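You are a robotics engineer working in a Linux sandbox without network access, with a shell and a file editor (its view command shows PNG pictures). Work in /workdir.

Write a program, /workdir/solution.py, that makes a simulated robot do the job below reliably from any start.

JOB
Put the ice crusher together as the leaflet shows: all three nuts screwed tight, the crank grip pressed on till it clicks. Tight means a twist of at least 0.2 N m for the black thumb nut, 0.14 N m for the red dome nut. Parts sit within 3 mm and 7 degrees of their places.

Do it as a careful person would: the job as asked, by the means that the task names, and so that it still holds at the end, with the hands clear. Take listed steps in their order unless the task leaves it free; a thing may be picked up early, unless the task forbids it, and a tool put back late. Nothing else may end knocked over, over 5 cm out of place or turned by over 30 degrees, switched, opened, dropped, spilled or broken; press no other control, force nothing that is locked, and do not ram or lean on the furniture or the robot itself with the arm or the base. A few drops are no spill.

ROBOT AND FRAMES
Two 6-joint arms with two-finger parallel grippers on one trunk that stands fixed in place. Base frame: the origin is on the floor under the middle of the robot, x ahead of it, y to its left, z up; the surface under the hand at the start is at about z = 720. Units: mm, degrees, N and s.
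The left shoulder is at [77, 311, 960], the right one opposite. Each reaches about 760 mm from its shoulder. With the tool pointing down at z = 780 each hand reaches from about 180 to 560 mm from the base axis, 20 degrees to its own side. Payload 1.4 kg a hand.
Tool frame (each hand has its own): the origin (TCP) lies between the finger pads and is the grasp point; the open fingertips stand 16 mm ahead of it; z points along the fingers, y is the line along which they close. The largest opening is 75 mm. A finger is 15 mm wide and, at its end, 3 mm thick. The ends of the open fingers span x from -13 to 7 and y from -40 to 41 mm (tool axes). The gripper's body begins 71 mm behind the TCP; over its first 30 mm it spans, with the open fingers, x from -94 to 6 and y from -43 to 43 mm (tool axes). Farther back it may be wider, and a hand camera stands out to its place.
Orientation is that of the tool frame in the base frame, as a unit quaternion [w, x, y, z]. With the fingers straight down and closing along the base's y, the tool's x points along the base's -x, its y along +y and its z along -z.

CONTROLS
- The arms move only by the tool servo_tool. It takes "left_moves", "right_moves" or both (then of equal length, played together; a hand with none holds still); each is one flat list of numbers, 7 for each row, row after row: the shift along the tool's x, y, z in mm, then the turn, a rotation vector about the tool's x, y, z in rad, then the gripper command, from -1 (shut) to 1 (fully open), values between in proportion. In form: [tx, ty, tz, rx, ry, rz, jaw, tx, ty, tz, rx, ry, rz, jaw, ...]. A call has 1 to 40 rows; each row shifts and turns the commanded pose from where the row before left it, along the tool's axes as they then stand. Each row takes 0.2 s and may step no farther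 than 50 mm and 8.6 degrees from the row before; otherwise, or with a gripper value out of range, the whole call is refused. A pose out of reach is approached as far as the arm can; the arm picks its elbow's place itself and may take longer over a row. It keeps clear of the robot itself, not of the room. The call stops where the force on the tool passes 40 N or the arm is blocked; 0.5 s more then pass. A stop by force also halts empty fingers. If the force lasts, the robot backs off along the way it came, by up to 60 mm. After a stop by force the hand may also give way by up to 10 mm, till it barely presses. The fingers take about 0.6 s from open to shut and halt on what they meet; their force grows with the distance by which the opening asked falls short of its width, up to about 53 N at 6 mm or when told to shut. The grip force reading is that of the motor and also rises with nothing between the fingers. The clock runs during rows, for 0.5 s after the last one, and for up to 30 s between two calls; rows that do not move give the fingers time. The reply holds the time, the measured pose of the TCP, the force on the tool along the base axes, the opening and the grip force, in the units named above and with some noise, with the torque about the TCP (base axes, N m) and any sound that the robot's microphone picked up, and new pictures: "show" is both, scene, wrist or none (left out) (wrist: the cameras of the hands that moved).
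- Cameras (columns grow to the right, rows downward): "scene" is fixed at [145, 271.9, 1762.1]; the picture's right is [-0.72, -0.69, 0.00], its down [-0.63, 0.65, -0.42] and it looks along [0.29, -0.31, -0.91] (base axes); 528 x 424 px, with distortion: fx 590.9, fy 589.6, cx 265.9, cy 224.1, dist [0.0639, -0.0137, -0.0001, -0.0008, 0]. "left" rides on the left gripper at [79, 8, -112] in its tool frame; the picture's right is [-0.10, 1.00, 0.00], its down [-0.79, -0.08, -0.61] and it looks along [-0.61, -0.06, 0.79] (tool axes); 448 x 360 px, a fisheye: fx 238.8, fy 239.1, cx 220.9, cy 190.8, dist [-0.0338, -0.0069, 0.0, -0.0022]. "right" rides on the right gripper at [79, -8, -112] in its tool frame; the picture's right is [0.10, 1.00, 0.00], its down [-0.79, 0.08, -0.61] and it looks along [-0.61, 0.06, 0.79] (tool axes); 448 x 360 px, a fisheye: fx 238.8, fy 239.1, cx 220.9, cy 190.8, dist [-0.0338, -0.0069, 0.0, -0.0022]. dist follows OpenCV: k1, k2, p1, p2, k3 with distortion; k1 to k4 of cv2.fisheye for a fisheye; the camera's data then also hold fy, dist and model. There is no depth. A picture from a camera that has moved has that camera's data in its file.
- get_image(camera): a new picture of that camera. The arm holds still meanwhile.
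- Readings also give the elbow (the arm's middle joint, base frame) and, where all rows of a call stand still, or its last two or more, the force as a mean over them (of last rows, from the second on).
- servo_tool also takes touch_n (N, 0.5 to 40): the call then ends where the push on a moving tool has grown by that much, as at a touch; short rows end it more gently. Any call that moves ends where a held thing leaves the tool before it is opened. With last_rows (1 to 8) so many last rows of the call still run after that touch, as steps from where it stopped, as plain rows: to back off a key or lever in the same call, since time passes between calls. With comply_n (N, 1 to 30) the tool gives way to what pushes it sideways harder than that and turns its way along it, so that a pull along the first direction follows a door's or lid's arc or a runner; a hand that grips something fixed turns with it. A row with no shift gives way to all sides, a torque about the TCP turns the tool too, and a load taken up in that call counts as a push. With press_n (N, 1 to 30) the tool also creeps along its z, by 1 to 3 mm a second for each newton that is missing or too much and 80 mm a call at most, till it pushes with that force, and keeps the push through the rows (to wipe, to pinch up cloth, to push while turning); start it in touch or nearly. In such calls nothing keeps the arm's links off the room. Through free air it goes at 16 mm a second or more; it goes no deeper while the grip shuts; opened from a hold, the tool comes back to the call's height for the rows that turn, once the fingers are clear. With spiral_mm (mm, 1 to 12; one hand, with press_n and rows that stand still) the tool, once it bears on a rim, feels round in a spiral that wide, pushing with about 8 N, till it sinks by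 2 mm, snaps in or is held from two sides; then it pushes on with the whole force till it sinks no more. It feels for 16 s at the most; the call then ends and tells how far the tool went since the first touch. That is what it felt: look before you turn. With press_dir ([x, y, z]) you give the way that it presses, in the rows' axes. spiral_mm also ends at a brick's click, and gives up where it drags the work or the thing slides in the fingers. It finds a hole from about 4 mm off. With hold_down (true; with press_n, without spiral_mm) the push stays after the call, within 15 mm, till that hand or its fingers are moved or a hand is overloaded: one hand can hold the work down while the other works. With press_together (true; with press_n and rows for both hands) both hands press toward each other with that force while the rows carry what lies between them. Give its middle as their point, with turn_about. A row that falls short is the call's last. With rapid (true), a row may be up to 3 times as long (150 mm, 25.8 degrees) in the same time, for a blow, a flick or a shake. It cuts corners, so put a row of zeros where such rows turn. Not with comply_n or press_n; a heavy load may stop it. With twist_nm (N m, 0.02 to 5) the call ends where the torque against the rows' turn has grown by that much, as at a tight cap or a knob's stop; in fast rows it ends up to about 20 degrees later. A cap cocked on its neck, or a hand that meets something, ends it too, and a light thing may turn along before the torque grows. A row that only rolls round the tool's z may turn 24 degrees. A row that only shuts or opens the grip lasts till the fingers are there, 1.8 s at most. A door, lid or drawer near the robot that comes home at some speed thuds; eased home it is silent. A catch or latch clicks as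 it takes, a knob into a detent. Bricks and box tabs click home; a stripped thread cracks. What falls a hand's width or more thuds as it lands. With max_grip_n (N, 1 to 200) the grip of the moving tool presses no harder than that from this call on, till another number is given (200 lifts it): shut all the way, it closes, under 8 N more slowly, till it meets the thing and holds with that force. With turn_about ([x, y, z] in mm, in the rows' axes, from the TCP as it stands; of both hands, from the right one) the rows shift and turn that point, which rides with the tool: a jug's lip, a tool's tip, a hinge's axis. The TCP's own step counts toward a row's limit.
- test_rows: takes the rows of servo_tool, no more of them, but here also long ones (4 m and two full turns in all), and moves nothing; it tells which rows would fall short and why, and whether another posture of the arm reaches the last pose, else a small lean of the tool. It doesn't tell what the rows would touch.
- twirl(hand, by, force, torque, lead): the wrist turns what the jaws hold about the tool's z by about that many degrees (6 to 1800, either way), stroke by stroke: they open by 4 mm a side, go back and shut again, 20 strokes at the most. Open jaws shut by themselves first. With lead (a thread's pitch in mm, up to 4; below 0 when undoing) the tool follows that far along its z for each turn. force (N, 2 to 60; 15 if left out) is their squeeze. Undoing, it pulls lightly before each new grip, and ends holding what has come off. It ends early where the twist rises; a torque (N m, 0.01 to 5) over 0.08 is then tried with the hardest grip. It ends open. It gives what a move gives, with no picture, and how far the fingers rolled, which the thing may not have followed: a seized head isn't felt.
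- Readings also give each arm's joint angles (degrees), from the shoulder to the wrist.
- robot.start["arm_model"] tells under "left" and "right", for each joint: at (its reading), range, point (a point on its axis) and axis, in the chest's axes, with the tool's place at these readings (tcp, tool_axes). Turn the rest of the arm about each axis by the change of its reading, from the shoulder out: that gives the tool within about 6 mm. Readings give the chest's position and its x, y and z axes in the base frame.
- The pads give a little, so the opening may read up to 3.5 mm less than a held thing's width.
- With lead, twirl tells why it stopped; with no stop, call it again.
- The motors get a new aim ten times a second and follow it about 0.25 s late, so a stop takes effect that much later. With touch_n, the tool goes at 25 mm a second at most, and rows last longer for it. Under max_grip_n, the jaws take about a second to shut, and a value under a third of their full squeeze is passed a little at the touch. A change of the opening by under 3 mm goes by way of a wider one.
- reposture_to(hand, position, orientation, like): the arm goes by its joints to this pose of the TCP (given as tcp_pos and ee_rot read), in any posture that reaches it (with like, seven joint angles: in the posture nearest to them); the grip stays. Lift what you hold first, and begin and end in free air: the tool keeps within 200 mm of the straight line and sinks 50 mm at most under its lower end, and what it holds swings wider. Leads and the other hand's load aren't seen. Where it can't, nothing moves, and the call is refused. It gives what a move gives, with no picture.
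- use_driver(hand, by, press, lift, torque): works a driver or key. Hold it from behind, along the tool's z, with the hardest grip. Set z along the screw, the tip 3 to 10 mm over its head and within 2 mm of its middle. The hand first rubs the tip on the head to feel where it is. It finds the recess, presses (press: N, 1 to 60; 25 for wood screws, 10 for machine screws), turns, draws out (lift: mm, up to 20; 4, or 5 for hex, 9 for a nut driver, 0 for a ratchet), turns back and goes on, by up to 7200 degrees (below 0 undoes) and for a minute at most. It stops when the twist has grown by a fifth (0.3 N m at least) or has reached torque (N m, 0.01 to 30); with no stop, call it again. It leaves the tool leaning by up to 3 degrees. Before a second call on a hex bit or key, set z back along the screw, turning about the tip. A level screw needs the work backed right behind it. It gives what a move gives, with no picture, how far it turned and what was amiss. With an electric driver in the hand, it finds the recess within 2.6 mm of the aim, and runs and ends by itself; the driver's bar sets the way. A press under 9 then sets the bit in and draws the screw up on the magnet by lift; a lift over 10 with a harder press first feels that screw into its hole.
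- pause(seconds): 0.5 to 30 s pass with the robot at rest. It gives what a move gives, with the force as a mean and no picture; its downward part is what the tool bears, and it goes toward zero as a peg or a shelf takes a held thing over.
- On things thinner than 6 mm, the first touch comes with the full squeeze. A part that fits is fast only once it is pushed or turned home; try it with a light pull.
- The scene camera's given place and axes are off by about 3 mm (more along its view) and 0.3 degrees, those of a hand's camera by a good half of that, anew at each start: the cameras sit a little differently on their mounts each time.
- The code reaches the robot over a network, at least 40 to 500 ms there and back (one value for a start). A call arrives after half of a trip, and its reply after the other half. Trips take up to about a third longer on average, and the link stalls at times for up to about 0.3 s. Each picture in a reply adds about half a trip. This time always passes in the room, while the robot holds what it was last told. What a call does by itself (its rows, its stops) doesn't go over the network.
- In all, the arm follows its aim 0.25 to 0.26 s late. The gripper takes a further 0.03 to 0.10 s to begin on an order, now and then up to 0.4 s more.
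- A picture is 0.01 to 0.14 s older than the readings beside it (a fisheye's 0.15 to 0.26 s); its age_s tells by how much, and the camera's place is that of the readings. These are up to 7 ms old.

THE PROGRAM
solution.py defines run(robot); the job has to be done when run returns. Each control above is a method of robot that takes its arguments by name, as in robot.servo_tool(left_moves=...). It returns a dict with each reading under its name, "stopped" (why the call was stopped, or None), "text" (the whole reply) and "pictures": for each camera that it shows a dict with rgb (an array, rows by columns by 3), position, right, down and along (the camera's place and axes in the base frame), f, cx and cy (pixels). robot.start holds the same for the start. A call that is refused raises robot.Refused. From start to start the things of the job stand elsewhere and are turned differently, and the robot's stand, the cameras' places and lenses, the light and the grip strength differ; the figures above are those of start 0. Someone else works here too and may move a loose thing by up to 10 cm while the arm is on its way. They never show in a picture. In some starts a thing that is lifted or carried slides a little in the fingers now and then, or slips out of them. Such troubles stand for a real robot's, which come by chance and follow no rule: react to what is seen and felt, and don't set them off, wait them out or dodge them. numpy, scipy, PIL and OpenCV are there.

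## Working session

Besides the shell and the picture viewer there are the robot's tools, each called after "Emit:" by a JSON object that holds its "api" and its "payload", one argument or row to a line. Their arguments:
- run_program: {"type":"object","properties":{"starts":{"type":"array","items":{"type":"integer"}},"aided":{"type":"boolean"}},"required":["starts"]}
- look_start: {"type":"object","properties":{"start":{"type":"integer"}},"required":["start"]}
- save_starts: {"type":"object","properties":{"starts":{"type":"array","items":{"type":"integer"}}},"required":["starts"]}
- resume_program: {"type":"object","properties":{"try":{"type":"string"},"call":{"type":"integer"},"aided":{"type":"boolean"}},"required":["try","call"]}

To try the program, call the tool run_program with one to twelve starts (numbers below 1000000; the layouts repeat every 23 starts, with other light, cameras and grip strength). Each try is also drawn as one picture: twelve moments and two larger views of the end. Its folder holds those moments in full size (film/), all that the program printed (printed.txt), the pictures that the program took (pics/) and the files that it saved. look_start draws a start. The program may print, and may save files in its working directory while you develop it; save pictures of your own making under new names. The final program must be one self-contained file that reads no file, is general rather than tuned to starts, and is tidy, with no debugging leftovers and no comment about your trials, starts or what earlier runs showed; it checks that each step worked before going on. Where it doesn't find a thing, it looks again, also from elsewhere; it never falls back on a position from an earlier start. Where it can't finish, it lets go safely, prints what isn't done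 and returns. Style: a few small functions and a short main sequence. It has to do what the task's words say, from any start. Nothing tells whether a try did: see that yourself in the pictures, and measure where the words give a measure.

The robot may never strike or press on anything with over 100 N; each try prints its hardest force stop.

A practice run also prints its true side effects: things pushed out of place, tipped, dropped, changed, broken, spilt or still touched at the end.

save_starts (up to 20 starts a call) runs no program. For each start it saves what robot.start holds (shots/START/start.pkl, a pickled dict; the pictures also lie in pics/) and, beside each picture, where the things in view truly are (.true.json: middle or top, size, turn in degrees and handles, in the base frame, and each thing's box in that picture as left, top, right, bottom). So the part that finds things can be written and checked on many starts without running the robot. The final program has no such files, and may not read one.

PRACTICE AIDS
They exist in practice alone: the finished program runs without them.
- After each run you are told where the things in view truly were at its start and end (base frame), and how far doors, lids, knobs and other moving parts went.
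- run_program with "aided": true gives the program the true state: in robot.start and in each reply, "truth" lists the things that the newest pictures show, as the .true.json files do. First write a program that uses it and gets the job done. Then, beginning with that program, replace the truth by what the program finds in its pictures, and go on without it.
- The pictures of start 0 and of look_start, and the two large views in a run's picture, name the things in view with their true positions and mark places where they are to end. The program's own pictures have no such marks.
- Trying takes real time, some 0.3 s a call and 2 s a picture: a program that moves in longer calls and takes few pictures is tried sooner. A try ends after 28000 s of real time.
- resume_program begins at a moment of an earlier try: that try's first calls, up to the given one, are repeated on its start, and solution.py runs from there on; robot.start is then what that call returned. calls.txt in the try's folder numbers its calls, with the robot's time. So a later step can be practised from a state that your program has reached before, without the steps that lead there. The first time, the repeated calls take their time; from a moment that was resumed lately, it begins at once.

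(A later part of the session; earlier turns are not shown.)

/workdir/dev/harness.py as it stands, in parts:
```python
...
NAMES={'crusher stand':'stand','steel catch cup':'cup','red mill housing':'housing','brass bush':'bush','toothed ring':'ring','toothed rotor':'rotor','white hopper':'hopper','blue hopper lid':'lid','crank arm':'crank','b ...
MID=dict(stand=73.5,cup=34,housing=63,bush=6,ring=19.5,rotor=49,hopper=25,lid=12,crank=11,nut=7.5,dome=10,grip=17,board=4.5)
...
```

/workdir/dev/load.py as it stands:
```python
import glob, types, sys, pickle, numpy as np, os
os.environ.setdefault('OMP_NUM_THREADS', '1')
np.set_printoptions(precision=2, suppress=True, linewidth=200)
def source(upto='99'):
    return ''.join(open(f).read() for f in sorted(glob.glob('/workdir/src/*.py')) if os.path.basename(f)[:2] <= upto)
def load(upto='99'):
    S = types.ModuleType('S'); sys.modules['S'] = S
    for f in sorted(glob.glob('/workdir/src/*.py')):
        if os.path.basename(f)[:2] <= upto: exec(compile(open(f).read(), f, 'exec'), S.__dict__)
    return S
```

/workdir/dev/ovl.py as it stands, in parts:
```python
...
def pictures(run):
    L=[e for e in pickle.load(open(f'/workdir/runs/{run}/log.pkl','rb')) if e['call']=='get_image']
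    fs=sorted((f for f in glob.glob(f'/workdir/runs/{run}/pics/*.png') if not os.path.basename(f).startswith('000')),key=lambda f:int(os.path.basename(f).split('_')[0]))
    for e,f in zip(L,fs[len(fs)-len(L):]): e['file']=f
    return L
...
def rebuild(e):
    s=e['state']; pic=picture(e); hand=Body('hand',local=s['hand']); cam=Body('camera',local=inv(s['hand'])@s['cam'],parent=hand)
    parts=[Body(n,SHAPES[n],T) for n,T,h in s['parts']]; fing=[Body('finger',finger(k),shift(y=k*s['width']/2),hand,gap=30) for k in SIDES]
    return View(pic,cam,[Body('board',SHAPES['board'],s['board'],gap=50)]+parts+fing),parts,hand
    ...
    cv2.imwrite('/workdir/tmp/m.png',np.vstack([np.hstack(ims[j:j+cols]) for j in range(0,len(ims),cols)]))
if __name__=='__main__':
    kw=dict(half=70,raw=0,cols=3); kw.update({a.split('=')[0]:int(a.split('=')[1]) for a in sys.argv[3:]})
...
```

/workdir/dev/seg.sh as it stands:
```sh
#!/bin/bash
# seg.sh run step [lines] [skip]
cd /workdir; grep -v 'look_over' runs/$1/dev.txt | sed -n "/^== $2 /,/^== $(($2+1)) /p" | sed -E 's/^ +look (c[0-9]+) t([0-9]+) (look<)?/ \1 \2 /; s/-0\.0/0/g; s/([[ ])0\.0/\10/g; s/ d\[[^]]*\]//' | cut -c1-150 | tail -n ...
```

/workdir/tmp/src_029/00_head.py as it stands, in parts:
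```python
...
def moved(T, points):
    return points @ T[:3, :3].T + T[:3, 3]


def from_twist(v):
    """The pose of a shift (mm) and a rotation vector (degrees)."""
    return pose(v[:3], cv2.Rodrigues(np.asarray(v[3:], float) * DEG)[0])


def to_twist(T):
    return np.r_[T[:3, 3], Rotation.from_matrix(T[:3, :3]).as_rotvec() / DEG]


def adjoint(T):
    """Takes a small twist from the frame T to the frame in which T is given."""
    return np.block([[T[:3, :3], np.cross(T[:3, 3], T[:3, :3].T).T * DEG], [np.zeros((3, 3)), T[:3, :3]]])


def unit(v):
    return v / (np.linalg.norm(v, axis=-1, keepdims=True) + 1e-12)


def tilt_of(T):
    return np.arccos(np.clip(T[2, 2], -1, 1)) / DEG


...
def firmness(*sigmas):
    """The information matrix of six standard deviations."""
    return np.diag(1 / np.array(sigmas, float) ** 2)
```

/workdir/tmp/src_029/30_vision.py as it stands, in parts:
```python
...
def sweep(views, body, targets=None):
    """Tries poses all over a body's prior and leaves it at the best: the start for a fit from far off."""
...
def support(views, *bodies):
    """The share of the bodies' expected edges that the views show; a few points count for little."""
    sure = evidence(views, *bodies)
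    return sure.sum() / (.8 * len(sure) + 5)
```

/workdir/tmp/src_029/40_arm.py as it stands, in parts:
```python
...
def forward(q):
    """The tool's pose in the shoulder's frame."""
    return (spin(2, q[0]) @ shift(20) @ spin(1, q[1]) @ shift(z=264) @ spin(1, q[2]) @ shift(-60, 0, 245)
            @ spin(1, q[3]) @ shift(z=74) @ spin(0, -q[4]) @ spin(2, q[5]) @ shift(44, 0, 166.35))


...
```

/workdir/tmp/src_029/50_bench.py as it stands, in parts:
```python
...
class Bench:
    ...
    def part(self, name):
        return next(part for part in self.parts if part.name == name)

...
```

```bash
cd /workdir; dev/seg.sh 029_start6 4 200 | grep -vE '^   (scan|sunk|land)' | head -24;  dev/seg.sh 029_start9 4 40 | grep -vE '^   (scan|sunk|land)'; dev/seg.sh 029_start10 4 14
```

```text
== 4 rotor c180 t371 cpu 84
 take rotor c180 t371 right pitch 30 at [612.1 -253.7 729.0] q [ 5. 52. 75. 19. -2.  5.]
 c183 378 glance r rotor sup 0.56 err[-2.7 -0.1 0] tilt 0/0
 c186 382 glance r rotor sup 0.52 err[-1.2 0 0] tilt 0/0
 c190 387 glance r rotor sup 0.64 err[-5.1 -0.3 0.7] tilt 0/11
  width 17.4
 c193 393 approach r rotor sup 0.41 err[-5.4 1.4 0.7] tilt 12/0 st 0.49[-5.0 1.0]
  q [ -9.  -1. 102.  34.  -3.   5.]
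 c199 400 hover r rotor sup 0.45 err[-4.9 2.1 0.3] tilt 12/1 st 0.51[-4.4 1.7]
   -> False (3, 0)
 c213 430 hover r rotor sup 0.47 err[-3.8 1.5 0.1] tilt 11/0 st 0.50[-4.3 1.3]
   -> False (5.5, 0)
 c226 459 hover r rotor sup 0.47 err[-3.7 1.6 0.1] tilt 11/0 st 0.48[-4.2 1.5]
   -> False (3, 1.5)
 c237 482 hover r rotor sup 0.45 err[-3.3 1.4 0.1] tilt 11/0 st 0.50[-4.1 1.5]
   -> False (3, -1.5)
 c248 504 hover r rotor sup 0.45 err[-3.4 1.7 0] tilt 11/0 st 0.49[-3.4 1.7]
   -> False (0, 0)
 c256 519 hover r rotor sup 0.44 err[-3.6 1.0 0.2] tilt 10/0 st 0.48[-3.6 1.4]
   -> False (5.5, 2.5)
 c280 570 hover r rotor sup 0.52 err[-2.5 0.5 -0.3] tilt 11/8 st 0.48[-3.0 1.2]
   -> True (5.5, -2.5)
   lowered -0.9
 c297 612 check_seat<release r rotor sup 0.42 err[-4.6 0.3 0.4] tilt 0/1 st 0.50[-3.3 0.9]
== 4 rotor c170 t406 cpu 76
 take rotor c170 t406 right pitch 42 at [349.9 131.0 729.0] q [ 55.  40. 105.  -9.   4.  -1.]
 c173 414 glance r rotor sup 0.11 err[1.6 3.5 0] tilt 0/0
Setback: the rotor is not where it should be.
 c182 435 glance l stand sup 0.37 err[1.5 -1.2 -0.5] tilt 0/0
 c185 440 glance l rotor sup 0.51 err[2.9 1.1 0] tilt 0/0
 take rotor c185 t440 right pitch 52 at [348.9 128.1 729.0] q [ 55.  36. 116. -26.   5.  -0.]
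 c190 457 glance r rotor sup 0.15 err[5.1 -2.0 0] tilt 0/0
Setback: the rotor is not where it should be.
 c199 478 glance l stand sup 0.38 err[1.6 -1.4 -0.5] tilt 0/0
 c202 482 glance l rotor sup 0.58 err[2.9 1.0 0] tilt 0/0
 take rotor c202 t482 right pitch 42 at [348.9 128.0 729.0] q [ 61.  41. 100.  -1. -19.  26.]
 c208 504 glance r rotor sup 0.24 err[5.0 1.1 0] tilt 0/0
 c211 508 glance r rotor sup 0.52 err[5.7 2.4 0] tilt 0/0
 c216 516 glance r rotor sup 0.62 err[5.9 1.4 1.4] tilt 1/0
  width 18.4
 c219 522 approach r rotor sup 0.31 err[5.2 2.8 0.9] tilt 0/0 st 0.40[0.9 0.3]
  q [32. 20. 78. 38. -0.  4.]
 c225 530 hover r rotor sup 0.30 err[5.5 2.9 0.5] tilt 1/1 st 0.39[0.6 0.5]
   -> True (3, 0)
   lowered 1.4
 c240 571 check_seat<release r rotor sup 0.33 err[1.5 0.4 -0.4] tilt 0/1 st 0.36[0.9 -0.5]
== 5 hopper c240 t571 cpu 89
== 4 rotor c164 t412 cpu 65
 take rotor c164 t412 left pitch 42 at [353.0 107.7 729.0] q [-32.  19. 144. -21.   0.  -1.]
 c169 429 glance l rotor sup 0.46 err[3.1 -1.2 0] tilt 0/0
 c171 432 glance l rotor sup 0.26 err[3.1 0 0] tilt 0/0
 c175 440 glance l rotor sup 08 err[12.2 -1.9 56.0] tilt 0/2
Setback: the rotor is not where it should be.
Setback: the rotor has slipped out.
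 c183 457 glance r stand sup 0.48 err[3.1 0.4 -0.4] tilt 0/0
 search rotor c183 t457
 detect rotor True c194 t482 [347.5 102.7 729.0] tilt 0 best 0.46
 take rotor c194 t482 right pitch 42 at [347.5 102.7 729.0] q [ 53.  39. 107.  -6.   5.  -7.]
 c199 500 glance r rotor sup 0.22 err[1.4 -2.8 0] tilt 0/0
 c201 503 glance r rotor sup 0.34 err[3.1 -1.0 0] tilt 0/0
 c205 511 glance r rotor sup 0.61 err[2.3 -1.5 0.4] tilt 0/0
```

```bash
cd /workdir; cat dev/inhand.py | cut -c1-250; cat > dev/slides.py <<'E'
"""true in-hand slides: height of the truth's centre against the tool, by the readings"""
import sys,pickle; sys.path.insert(0,'/workdir/dev')
from harness import *
for run in sorted(r for a in sys.argv[1:] for r in glob.glob(f'/workdir/runs/{a}_start*')):
    L=[e for e in pickle.load(open(run+'/log.pkl','rb')) if 'state' in e]; prev=None
    for e in L:
        s=e['state']; held=[p for p in s['parts'] if p[2]]
        if not held: prev=None; continue
        name,T,_=held[0]; c=moved(T,np.array([29.5*(name=='crank'),0,MID[name]]))
        ts=[t for t in e['rep'].get('truth') or [] if NAMES.get(t['name'])==name]
        if not ts: continue
        t=min(ts,key=lambda t:np.linalg.norm(t['centre']-c)); loc=inv(s['hand'])@T
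        jump=to_twist(inv(prev)@loc) if prev is not None else np.zeros(6); prev=loc
        if abs(c[2]-t['centre'][2])>2.6 or abs(tilt_of(T)-t['tilt'])>3.5 or np.linalg.norm(jump[:3])>2.5 or np.linalg.norm(jump[3:5])>3:
            print(run[-11:],e['n'],s['who'][:16],name,'dz %.1f tilt %d/%.0f'%(c[2]-t['centre'][2],t['tilt'],tilt_of(T)),'jump',jump.round().astype(int))
E
python3 dev/slides.py 028 029 | grep -v crank | awk '{k=$1 $4; if (n[k]++<3) print}' | head -70
```

```text
"""in-hand errors: grasp-time prior against picture fit"""
import sys,pickle,glob; sys.path.insert(0,'/workdir/dev')
from harness import *
def q_of(rep,side):
    j,m=rep[side+'_joint angles'],-1 if side=='left' else 1
    return np.array([m*j[0],j[1],j[3],j[4],m*(90-j[5]),m*j[6]])
def f1(v): return '['+' '.join('%4.1f'%x for x in np.ravel(v))+']'
def tr(e,name,c):
    ts=[t for t in e['rep'].get('truth') or [] if NAMES.get(t['name'])==name]
    return min(ts,key=lambda t:np.linalg.norm(t['centre']-c)) if ts else None
for run in sorted(sum([glob.glob('/workdir/runs/'+a+'*') for a in sys.argv[1:]],[])):
    L=pickle.load(open(run+'/log.pkl','rb')); last=None; prior=None; shown=0; rep=None; print(run[-11:])
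    for e in L:
        if e['call']!='get_image':
            rep=e['rep']
            if last and e['kw'].get('max_grip_n')==200 and rep[last['side']+'_width']<last['width']-5 and prior is None:
                H=last['hand']@inv(forward(lq))@forward(q_of(rep,last['side'])); prior=inv(H)@last['parts'][last['sub']][1]; shown=0
            continue
        s=e.get('state')
        if not s or s['sub'] is None: continue
        name,T,held=s['parts'][s['sub']]
        if not held: last,lq,prior=s,q_of(rep,s['side']),None; continue
        if prior is None or not s['who'].startswith('look<hover') or shown: continue
        mid=np.array([31.5*(name=='crank'),0,MID[name]]); c=moved(T,mid); t=tr(e,name,c); st=[p for p in s['parts'] if p[0]=='stand'][0][1]; sc=moved(st,np.array([0,0,73.5])); ts=tr(e,'stand',sc)
        if not t or not ts: continue
        true=np.array(t['centre'])+(sc-ts['centre'])*[1,1,0]; ray=unit(c-s['cam'][:3,3]); side=unit(np.cross(UP,ray)); up=np.cross(ray,side); B=np.array([ray,side,up])
        P=prior.copy(); P[1,3]=(inv(s['hand'])@T)[1,3]; cp=moved(s['hand']@P,mid); shown=1
        print(' %-7s c%4d pitch %2.0f prior%s fit%s  tilt true %2d fit %2.0f prior %2.0f'%(name,s['n'],180-tilt_of(s['hand']),f1(B@(cp-true)),f1(B@(c-true)),t['tilt'],tilt_of(T),tilt_of(s['hand']@P)))
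028_start23 210 glance bush dz 49.3 tilt 0/1 jump [0 0 0 0 0 0]
028_start23 213 look<approach bush dz 238.0 tilt 0/9 jump [ 0  1 -1 -7 -2  0]
028_start23 219 look<hover bush dz 228.0 tilt 0/1 jump [ 0  1  0 -1  0  0]
028_start24 168 look<approach bush dz 1.8 tilt 1/5 jump [ 3 -3  0 -1 -4  0]
028_start24 341 look<hover rotor dz 2.0 tilt 5/0 jump [0 0 0 0 0 0]
028_start24 347 look<peck rotor dz 2.2 tilt 5/0 jump [0 0 0 0 0 0]
028_start24 438 look<approach nut dz 0.2 tilt 1/7 jump [-4 -2  0 -2  6  0]
028_start24 443 look<hover nut dz -0.3 tilt 6/0 jump [0 0 0 0 0 0]
028_start24 445 look<peck nut dz 0.3 tilt 5/1 jump [1 0 0 0 0 0]
028_start26 324 look<approach rotor dz 1.4 tilt 0/6 jump [ 3 -5  0 -4 -3  0]
028_start26 329 look<hover rotor dz 1.0 tilt 5/1 jump [0 0 0 0 0 0]
028_start26 398 glance nut dz -2.4 tilt 0/5 jump [0 0 0 0 0 0]
028_start26 401 look<approach nut dz -4.0 tilt 4/1 jump [ 0  1 -1 -2  0  0]
028_start26 406 look<hover nut dz -3.8 tilt 3/0 jump [0 0 0 0 0 0]
028_start27 354 look<approach hopper dz 4.4 tilt 1/0 jump [0 0 0 0 0 0]
028_start28 162 look<approach ring dz 2.7 tilt 2/2 jump [ 0  0  0  0 -1  0]
028_start28 212 look<approach rotor dz 2.0 tilt 2/4 jump [-2 -7  0 -4  1  0]
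028_start28 217 look<hover rotor dz 1.8 tilt 6/0 jump [0 0 0 0 0 0]
028_start28 224 look<peck rotor dz 1.8 tilt 6/1 jump [0 0 0 0 0 0]
028_start28 470 glance nut dz 0.4 tilt 180/175 jump [0 0 0 0 0 0]
028_start28 473 set_down nut dz -0.0 tilt 104/99 jump [0 0 1 0 0 0]
028_start28 1982 look<peck dome dz -0.1 tilt 2/28 jump [-2  3  1 21 20  0]
028_start28 1991 look<peck dome dz -0.3 tilt 2/30 jump [0 0 0 2 0 0]
028_start28 1997 look<peck dome dz -0.2 tilt 2/29 jump [0 0 0 0 0 0]
028_start31 1150 glance grip dz -2.7 tilt 1/1 jump [0 0 0 0 0 0]
028_start31 1174 look<press grip dz 1.4 tilt 2/4 jump [1 0 1 3 0 0]
029_start10 175 glance rotor dz 56.0 tilt 0/2 jump [0 0 0 0 0 0]
029_start15 404 glance cup dz 3.0 tilt 1/2 jump [0 0 0 0 0 0]
029_start15 439 look<approach housing dz 0.8 tilt 1/0 jump [-1  0 -4  0  1  1]
029_start15 677 look<approach nut dz 0.1 tilt 1/5 jump [-1 -3  0 -6  0  0]
/029_start6 190 glance rotor dz 0.7 tilt 0/11 jump [0 0 0 0 0 0]
/029_start6 193 look<approach rotor dz 0.7 tilt 12/0 jump [0 0 0 0 0 0]
/029_start6 199 look<hover rotor dz 0.3 tilt 12/1 jump [0 0 0 0 0 0]
/029_start7 173 look<approach rotor dz 1.8 tilt 0/4 jump [ 1 -1  0 -2 -3  0]
/029_start7 179 look<hover rotor dz 0.6 tilt 4/0 jump [0 0 0 0 0 0]
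/029_start9 88 look<approach housing dz 0.4 tilt 1/0 jump [-1 -1 -5  0  0  0]
/029_start9 154 look<approach ring dz 2.2 tilt 7/7 jump [ 3 -3 -7 -4 -4  0]
```

```bash
cd /workdir; cat > dev/t_track.py <<'E'
"""replays the in-hand looks against the grasp-time belief"""
import sys,pickle,glob; sys.path.insert(0,'/workdir/dev')
from ovl import *
def q_of(rep,side):
    j,m=rep[side+'_joint angles'],-1 if side=='left' else 1
    return np.array([m*j[0],j[1],j[3],j[4],m*(90-j[5]),m*j[6]])
def cases(run):
    P={e['n']:e for e in pictures(run)}; L=pickle.load(open(f'runs/{run}/log.pkl','rb')); last=prior=rep=None; k=0
    for e in L:
        if e['call']!='get_image':
            rep=e['rep']
            if last and e['kw'].get('max_grip_n')==200 and rep[last['side']+'_width']<last['width']-5 and prior is None:
                H=last['hand']@inv(forward(lq))@forward(q_of(rep,last['side'])); G=inv(last['parts'][last['sub']][1])@H
                z=G[2,:3].copy(); z[1]=0; prior=inv(G); k=0
                if abs(G[2,1])<.5:
                    R=from_twist(np.r_[0,0,0,np.cross(G[2,:3],unit(z))/DEG]); prior=R@prior; name=last['parts'][last['sub']][0]
                    prior[1,3]=np.sign(prior[1,3])*KINDS[name].aside
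            continue
        s=e.get('state')
        if not s or s['sub'] is None: continue
        name,T,held=s['parts'][s['sub']]
        if not held: last,lq,prior=s,q_of(rep,s['side']),None; continue
        k+=1
        if prior is not None and k<=3 and name!='crank': yield P[e['n']],prior
def hyps(e,prior,slide=(4,.6,4,1,7,1)):
    v,parts,hand=rebuild(e); s=e['state']; part=parts[s['sub']]; firm=firmness(1.5,1.5,1.5,.6,.6,3); finds=[]
    for info in (firm, adjoint(prior).T @ firmness(*slide) @ adjoint(prior)):
        part.put(prior, hand, info); sweep([v], part, [part])
        gained = fit([v], [part], [part], (4, 2) if info is firm else (6, 4, 2)); sup=support([v],part)
        step = np.linalg.solve(gained + 10 * info, (gained + info) @ to_twist(inv(prior) @ part.local))
        T=hand.T@prior@from_twist(step); c=moved(T,MID[part.name]*UP)
        t=min([t for t in e['rep'].get('truth') or [] if NAMES.get(t['name'])==part.name],key=lambda t:np.linalg.norm(t['centre']-c),default=None)
        if not t: return
        finds.append((sup,c[2]-t['centre'][2],tilt_of(T)-t['tilt'],to_twist(prior@from_twist(step)@inv(prior))))
    return part.name,finds
if __name__=='__main__':
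  N=0
  for run in sys.argv[1:]:
    for e,prior in cases(run):
        r=hyps(e,prior); N+=1
        if r and (r[1][1][0]>r[1][0][0]+.07 or abs(r[1][0][1])>3 or abs(r[1][0][2])>3):
            print(run[2:3]+run[9:],e['n'],r[0],*['| %.2f dz %.0f dt %.0f'%f[:3] for f in r[1]],r[1][1][3].round().astype(int))
  print(N)
E
(python3 dev/t_track.py 029_start{0,2,6,7,9,10} 028_start{24,26,27} > tmp/p1.txt & python3 dev/t_track.py 029_start{11,12,13,14,15,16} 028_start{28,31} > tmp/p2.txt; wait); cat tmp/p1.txt tmp/p2.txt | sed 's/-0 /0 /g'
```

```text
92 155 ring | 0.60 dz 0 dt 0 | 0.73 dz 1 dt 1 [ 0  0 -2  0  1  0]
96 190 rotor | 0.44 dz 0 dt 0 | 0.57 dz 1 dt 11 [ 1  0 -3  0 11  0]
96 193 rotor | 0.33 dz -1 dt -1 | 0.48 dz 1 dt -4 [ 1  0 -1  0  3  0]
97 173 rotor | 0.40 dz 2 dt 0 | 0.50 dz 2 dt 5 [-2  0  1  0  5  0]
97 179 rotor | 0.38 dz 1 dt 0 | 0.54 dz 1 dt -3 [-2  0  1  0  4  0]
99 154 ring | 0.13 dz 12 dt -6 | 0.43 dz 2 dt 0 [4 0 6 0 6 0]
99 159 ring | 0.16 dz 11 dt 6 | 0.46 dz 1 dt 0 [4 0 5 0 6 0]
910 175 rotor | 0.09 dz 56 dt 3 | 0.08 dz 55 dt 7 [ 0  0  3  0 -4  0]
824 172 bush | 0.40 dz 1 dt 1 | 0.52 dz 2 dt -1 [-2  0 -1  0  3  0]
827 314 rotor | 0.37 dz 0 dt 0 | 0.46 dz 0 dt 3 [ 0  0 -1  0  3  0]
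827 317 rotor | 0.45 dz 1 dt 0 | 0.55 dz 1 dt 1 [ 0  0 -1  0  3  0]
827 320 rotor | 0.42 dz 2 dt 0 | 0.51 dz 2 dt -3 [ 0  0 -1  0  3  0]
827 354 hopper | 0.31 dz 4 dt 0 | 0.31 dz 4 dt -1 [ 0  0  0  0  0 -1]
827 408 nut | 0.67 dz -1 dt -3 | 0.66 dz -1 dt -3 [0 0 1 0 0 0]
827 1481 grip | 0.65 dz 0 dt -1 | 0.76 dz -2 dt 5 [1 0 3 0 6 0]
283
911 311 rotor | 0.33 dz 2 dt 0 | 0.43 dz 3 dt -2 [ 1  0 -2  0  3  0]
911 317 rotor | 0.33 dz 2 dt 0 | 0.43 dz 2 dt -3 [ 1  0 -2  0  3  0]
912 122 bush | 0.39 dz 0 dt -1 | 0.57 dz -1 dt 2 [0 0 1 0 3 0]
915 404 cup | 0.60 dz 3 dt 0 | 0.63 dz 3 dt 1 [ 3  0 -7  0 -1  0]
828 470 nut | 0.59 dz 0 dt -5 | 0.55 dz 0 dt -4 [0 0 0 0 1 0]
828 473 nut | 0.78 dz 0 dt -5 | 0.77 dz 0 dt -5 [0 0 1 0 0 0]
828 2050 dome | 0.28 dz -1 dt -1 | 0.35 dz 0 dt 4 [ 0  0  1  0 -4  0]
221
```

```bash
cd /workdir; cat runs/029_start*/dev.txt runs/028_start*/dev.txt | grep -E 'look .* check_seat' | awk '{print $6, $8}' | sort -k1,1 -k2,2n | awk '{a[$1]=a[$1]" "$2} END{for(k in a) print k,a[k]}' | sed 's/ 0\./ /g' | cut -c1-150; cat runs/029_start*/dev.txt runs/028_start*/dev.txt | grep -E 'look .* look<(hover|approach)' | awk '{print $6, $8}' | sort -k1,1 -k2,2n | awk '{a[$1]=a[$1]" "$2} END{for(k in a) print k,a[k]}' | sed 's/ 0\./ /g' | cut -c1-70; cat dev/t_det4.py | cut -c1-220
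```

```text
rotor  21 26 27 29 32 32 33 33 33 34 37 39 40 42 45 47 49 54
nut  04 05 05 07 10 13 13 13 15 15 15 16 17 49 56 56 63 65 66 67 67 67 68 68 68 69 70 70 70 71 71 72 72 73 73 75 75 75 76 77 77 77 77 79 79 79 80 81
hopper  59 63 65 65 65 66 66 66 69 69 71 72 72 73 73 75 75
lid  35 38 42 44 45 46 46 47 48 48 51 53 53 54 55 56 58 68
ring  00 00 00 00 01 11 25 48 49 54 55 56 58 59 62 65 66 67 70 70 70 71 73 75
bush  00 00 00 09 11 13 15 17 17 18 19 19 20 20 21 21 21 22 22 22 24 29 31 35 36
cup  47 54 56 58 58 59 59 60 60 62 62 66 66 68 71 72 75 75
crank  14 15 15 16 16 22 27 33 71
dome  26 45 54 56 59 60 66 67
housing  33 36 37 37 37 39 39 40 40 41 42 44 45 46 46 47 51 54
grip  49 65 66 75
rotor  16 18 30 31 31 31 31 31 32 34 35 35 35 36 36 36 38 39 40 41 41 
nut  42 47 47 48 48 48 49 50 53 56 58 58 58 59 59 60 60 61 61 62 62 63
hopper  27 31 33 34 34 35 36 38 38 39 40 40 41 43 43 43 43 43 44 44 44
lid  19 21 23 23 24 25 26 27 28 29 30 30 30 30 30 31 31 31 31 32 32 32
ring  36 42 42 43 44 44 44 44 46 46 49 51 53 53 54 56 56 56 56 57 57 5
bush  35 35 42 43 46 48 49 49 50 51 52 52 53 53 54 55 55 55 56 56 56 5
cup  36 38 38 39 41 41 42 42 42 43 43 43 44 44 44 45 45 45 45 45 46 46
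crank  13 18 18 20 20 20 20 21 21 21 21 21 21 21 22 22 22 22 22 22 22 
dome  35 37 38 39 45 46 47 52 52 54 56 56 57 59
housing  39 41 41 42 42 43 44 44 45 45 47 47 48 48 49 50 51 52 53 53 5
grip  44 46 54 56 60 62 66 68
import sys; sys.path.insert(0,'/workdir/dev')
from t_det import *
ORDER=['stand','housing','lid','hopper','bush','dome','grip','nut','nut','cup','ring','crank','rotor']
for n in map(int,sys.argv[1:]):
    b,far,near=setup(n); T=truth_of(n); t=next(t for t in T if NAMES[t['name']]=='board'); t0=time.time()
    find_board(b,far); close=[frozen(b,e,e['state']['hand']) for e in pictures('025_start%d'%n)[10:11]]; G=shift(*t['centre'][:2],720)@spin(2,t['yaw'])@inv(b.board.T)
    print('==',n,'board',(b.board.T[:2,3]-t['centre'][:2]).round(),round(wrap(heading(b.board.T[:2,0])-t['yaw']),1))
    for x in [b.board]+[v.camera.parent for v in far]: x.local=G@x.local
    for name in sorted([p.name for p in b.parts],key=EASIEST_FIRST.index):
        p=next(p for p in b.parts if p.name==name and p.info is None and not hasattr(p,'tried')); p.tried=1
        ok=detect(b,far+near+close,p); lat=b; ts=[t for t in T if NAMES[t['name']]==p.name]
        if name in('nut','dome'): print('     ',name,[t['tilt'] for t in ts],[('%d'%tilt_of(r[1]),'%.2f %.0f %.2f'%(r[0],r[2],r[3])) for r in b.results if np.linalg.norm(moved(r[1],p.middle)-moved(p.T,p.middle))<12])
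        err=lambda P: min((np.linalg.norm(moved(P,[31.5*(name=='crank'),0,MID[name]])-t['centre']),t['tilt'],t['yaw']) for t in ts)
        e=err(p.T); good=[r for r in lat.results if err(r[1])[0]<8 and abs(tilt_of(r[1])-err(r[1])[1])<30]; bad=[r for r in lat.results if not any(r is g for g in good)]
        f=lambda rs: '%.2f/%.2f'%max([(r[0],r[3]) for r in rs],key=lambda r:r[0]+r[1]/2) if rs else '-'
        flag=not ok or e[0]>6 or abs(tilt_of(p.T)-e[1])>8
        if flag or os.environ.get('ALL') or bad and good and max(r[0]+r[3]/2 for r in bad)>max(r[0]+r[3]/2 for r in good)-(.05 if name=='nut' else .15): print('  ','!!' if flag else '  ',name,ok,'err %.0f tilt %.0f/%d'%(
    print('   %.0fs'%(time.time()-t0))
```

```bash
cd /workdir; grep -HE 'look .* check_seat.* bush' runs/029_start*/dev.txt runs/028_start*/dev.txt | sed -E 's/runs.//; s/.dev.txt: +look//; s/ t[0-9]+ check_seat<\w+//; s/ bush sup//; s/ d\[.*//' | tr '\n' ';' | sed 's/02._start//g'; echo; grep -HE 'look .* check_seat.* ring' runs/029_start*/dev.txt runs/028_start*/dev.txt | awk '$9<0.3' | cut -c1-130
```

```text
0 c174 l 0.17;10 c135 l 0.19;11 c261 l 0.00;11 c264 l 0.35;12 c137 l 0.00;12 c140 l 0.29;13 c145 r 0.09;13 c148 r 0.36;14 c133 l 0.21;15 c493 r 0.00;15 c496 r 0.31;16 c126 l 0.18;2 c134 r 0.20;6 c147 r 0.24;7 c132 r 0.22;9 c136 r 0.15;9 c139 r 0.22;23 c371 l 0.22;24 c289 r 0.19;26 c269 r 0.13;26 c272 r 0.21;27 c223 l 0.21;28 c144 l 0.17;31 c186 r 0.11;31 c189 r 0.20;
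runs/029_start10/dev.txt:  look c161 t408 check_seat<release r ring sup 0.00 d[0.0 0.0 0.0 0.0 0.0 0.0] err[3.6 -0.4 0.0] tilt 0/0
runs/029_start11/dev.txt:  look c296 t640 check_seat<release r ring sup 0.11 d[-0.0 -0.0 0.2 0.0 -0.0 -0.0] err[-0.3 -2.3 0.3] til
runs/029_start15/dev.txt:  look c523 t1002 check_seat<release r ring sup 0.00 d[0.0 0.0 0.0 0.0 0.0 0.0] err[3.6 -13.9 -0.1] tilt 
runs/029_start2/dev.txt:  look c168 t350 check_seat<release r ring sup 0.01 d[-0.0 -0.0 0.1 0.0 -0.0 -0.0] err[2.9 -0.6 0.0] tilt 
runs/029_start9/dev.txt:  look c170 t406 check_seat<release r ring sup 0.25 d[-0.1 -0.1 0.0 0.4 -0.3 0.0] err[2.9 0.4 0.0] tilt 0/
runs/028_start24/dev.txt:  look c320 t708 check_seat<release r ring sup 0.00 d[-0.0 -0.0 0.1 0.0 -0.0 -0.0] err[-2.0 -6.4 0.1] til
runs/028_start28/dev.txt:  look c182 t483 check_seat<release r ring sup 0.00 d[0.0 0.0 0.0 0.0 0.0 0.0] err[2.7 -1.5 -0.0] tilt 0/
```

```bash
cd /workdir; for r in 23 24 26 27 28 31; do dev/seg.sh 028_start$r 11 60 | grep -E 'peck c|peck \[|   [a-z]+ |hover|Setback|press' | cut -c1-110 | head -8; echo; done
```

```text
 c1260 2887 hover l grip sup 0.62 err[-2.8 -5.6 0.1] tilt 3/4 st 0.42[-3.9 -5.2]
   lean [-0.3 -1.5] rise -1.0
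   zig [1.3 -0.6] rise -7.5
   lean [1.2 -0.2] rise -11.4
   lowered 2.3
   bear 6 [0.4 -0.7 -0.6] F [-2.2, 2.0, 5.3]
   bear 0 [-0.2 -0.4 -1.6] F [-1.2, 1.4, -0.8]
 c1269 2908 press l grip sup 0.62 err[-2.9 -5.7 -0.5] tilt 1/1 st 0.41[-3.4 -4.8]


Setback: the left arm fell short.
 c1505 3604 hover l grip sup 0.54 err[-1.7 1.0 0.8] tilt 3/3 st 0.46[-0.1 0.4]
   lean [0.5 -0.4] rise -4.1
   lean [0.5 0.2] rise -11.5
   lowered 0.8
   bear 6 [1.2 0.2 1.8] F [-4.3, 2.8, 4.0]
   bear 0 [0.4 1.1 -0.4] F [0.2, -0.4, 1.4]
 c1515 3626 press l grip sup 0.66 err[-1.3 -0.6 0.8] tilt 3/3 st 0.45[-0.3 -1.1]

 c2246 5516 hover l grip sup 0.56 err[-0.9 -1.9 1.7] tilt 4/4 st 0.46[0.4 -3.2]
   lean [0.1 0.1] rise 0.5
   zig [-1.0 0.9] rise 1.6
   lean [-0.6 1.0] rise 1.6
   zig [-1.6 0.9] rise 1.3
   lean [0.5 -1.1] rise 1.1
   zig [2.2 -2.3] rise -7.1
   lean [2.4 -2.3] rise -10.3

 c1159 2771 hover r grip sup 0.46 err[5.3 4.5 0] tilt 4/3 st 0.39[4.1 5.9]
   lean [0.3 0.2] rise -0.5
   zig [0 -0.5] rise 0
   lean [0.8 0.2] rise -0.1
   zig [1.8 2.4] rise -3.0
   lean [1.6 3.2] rise -10.3
   lowered 2.3
   bear 6 [2.8 1.0 0.4] F [-2.6, -1.2, 5.9]
```

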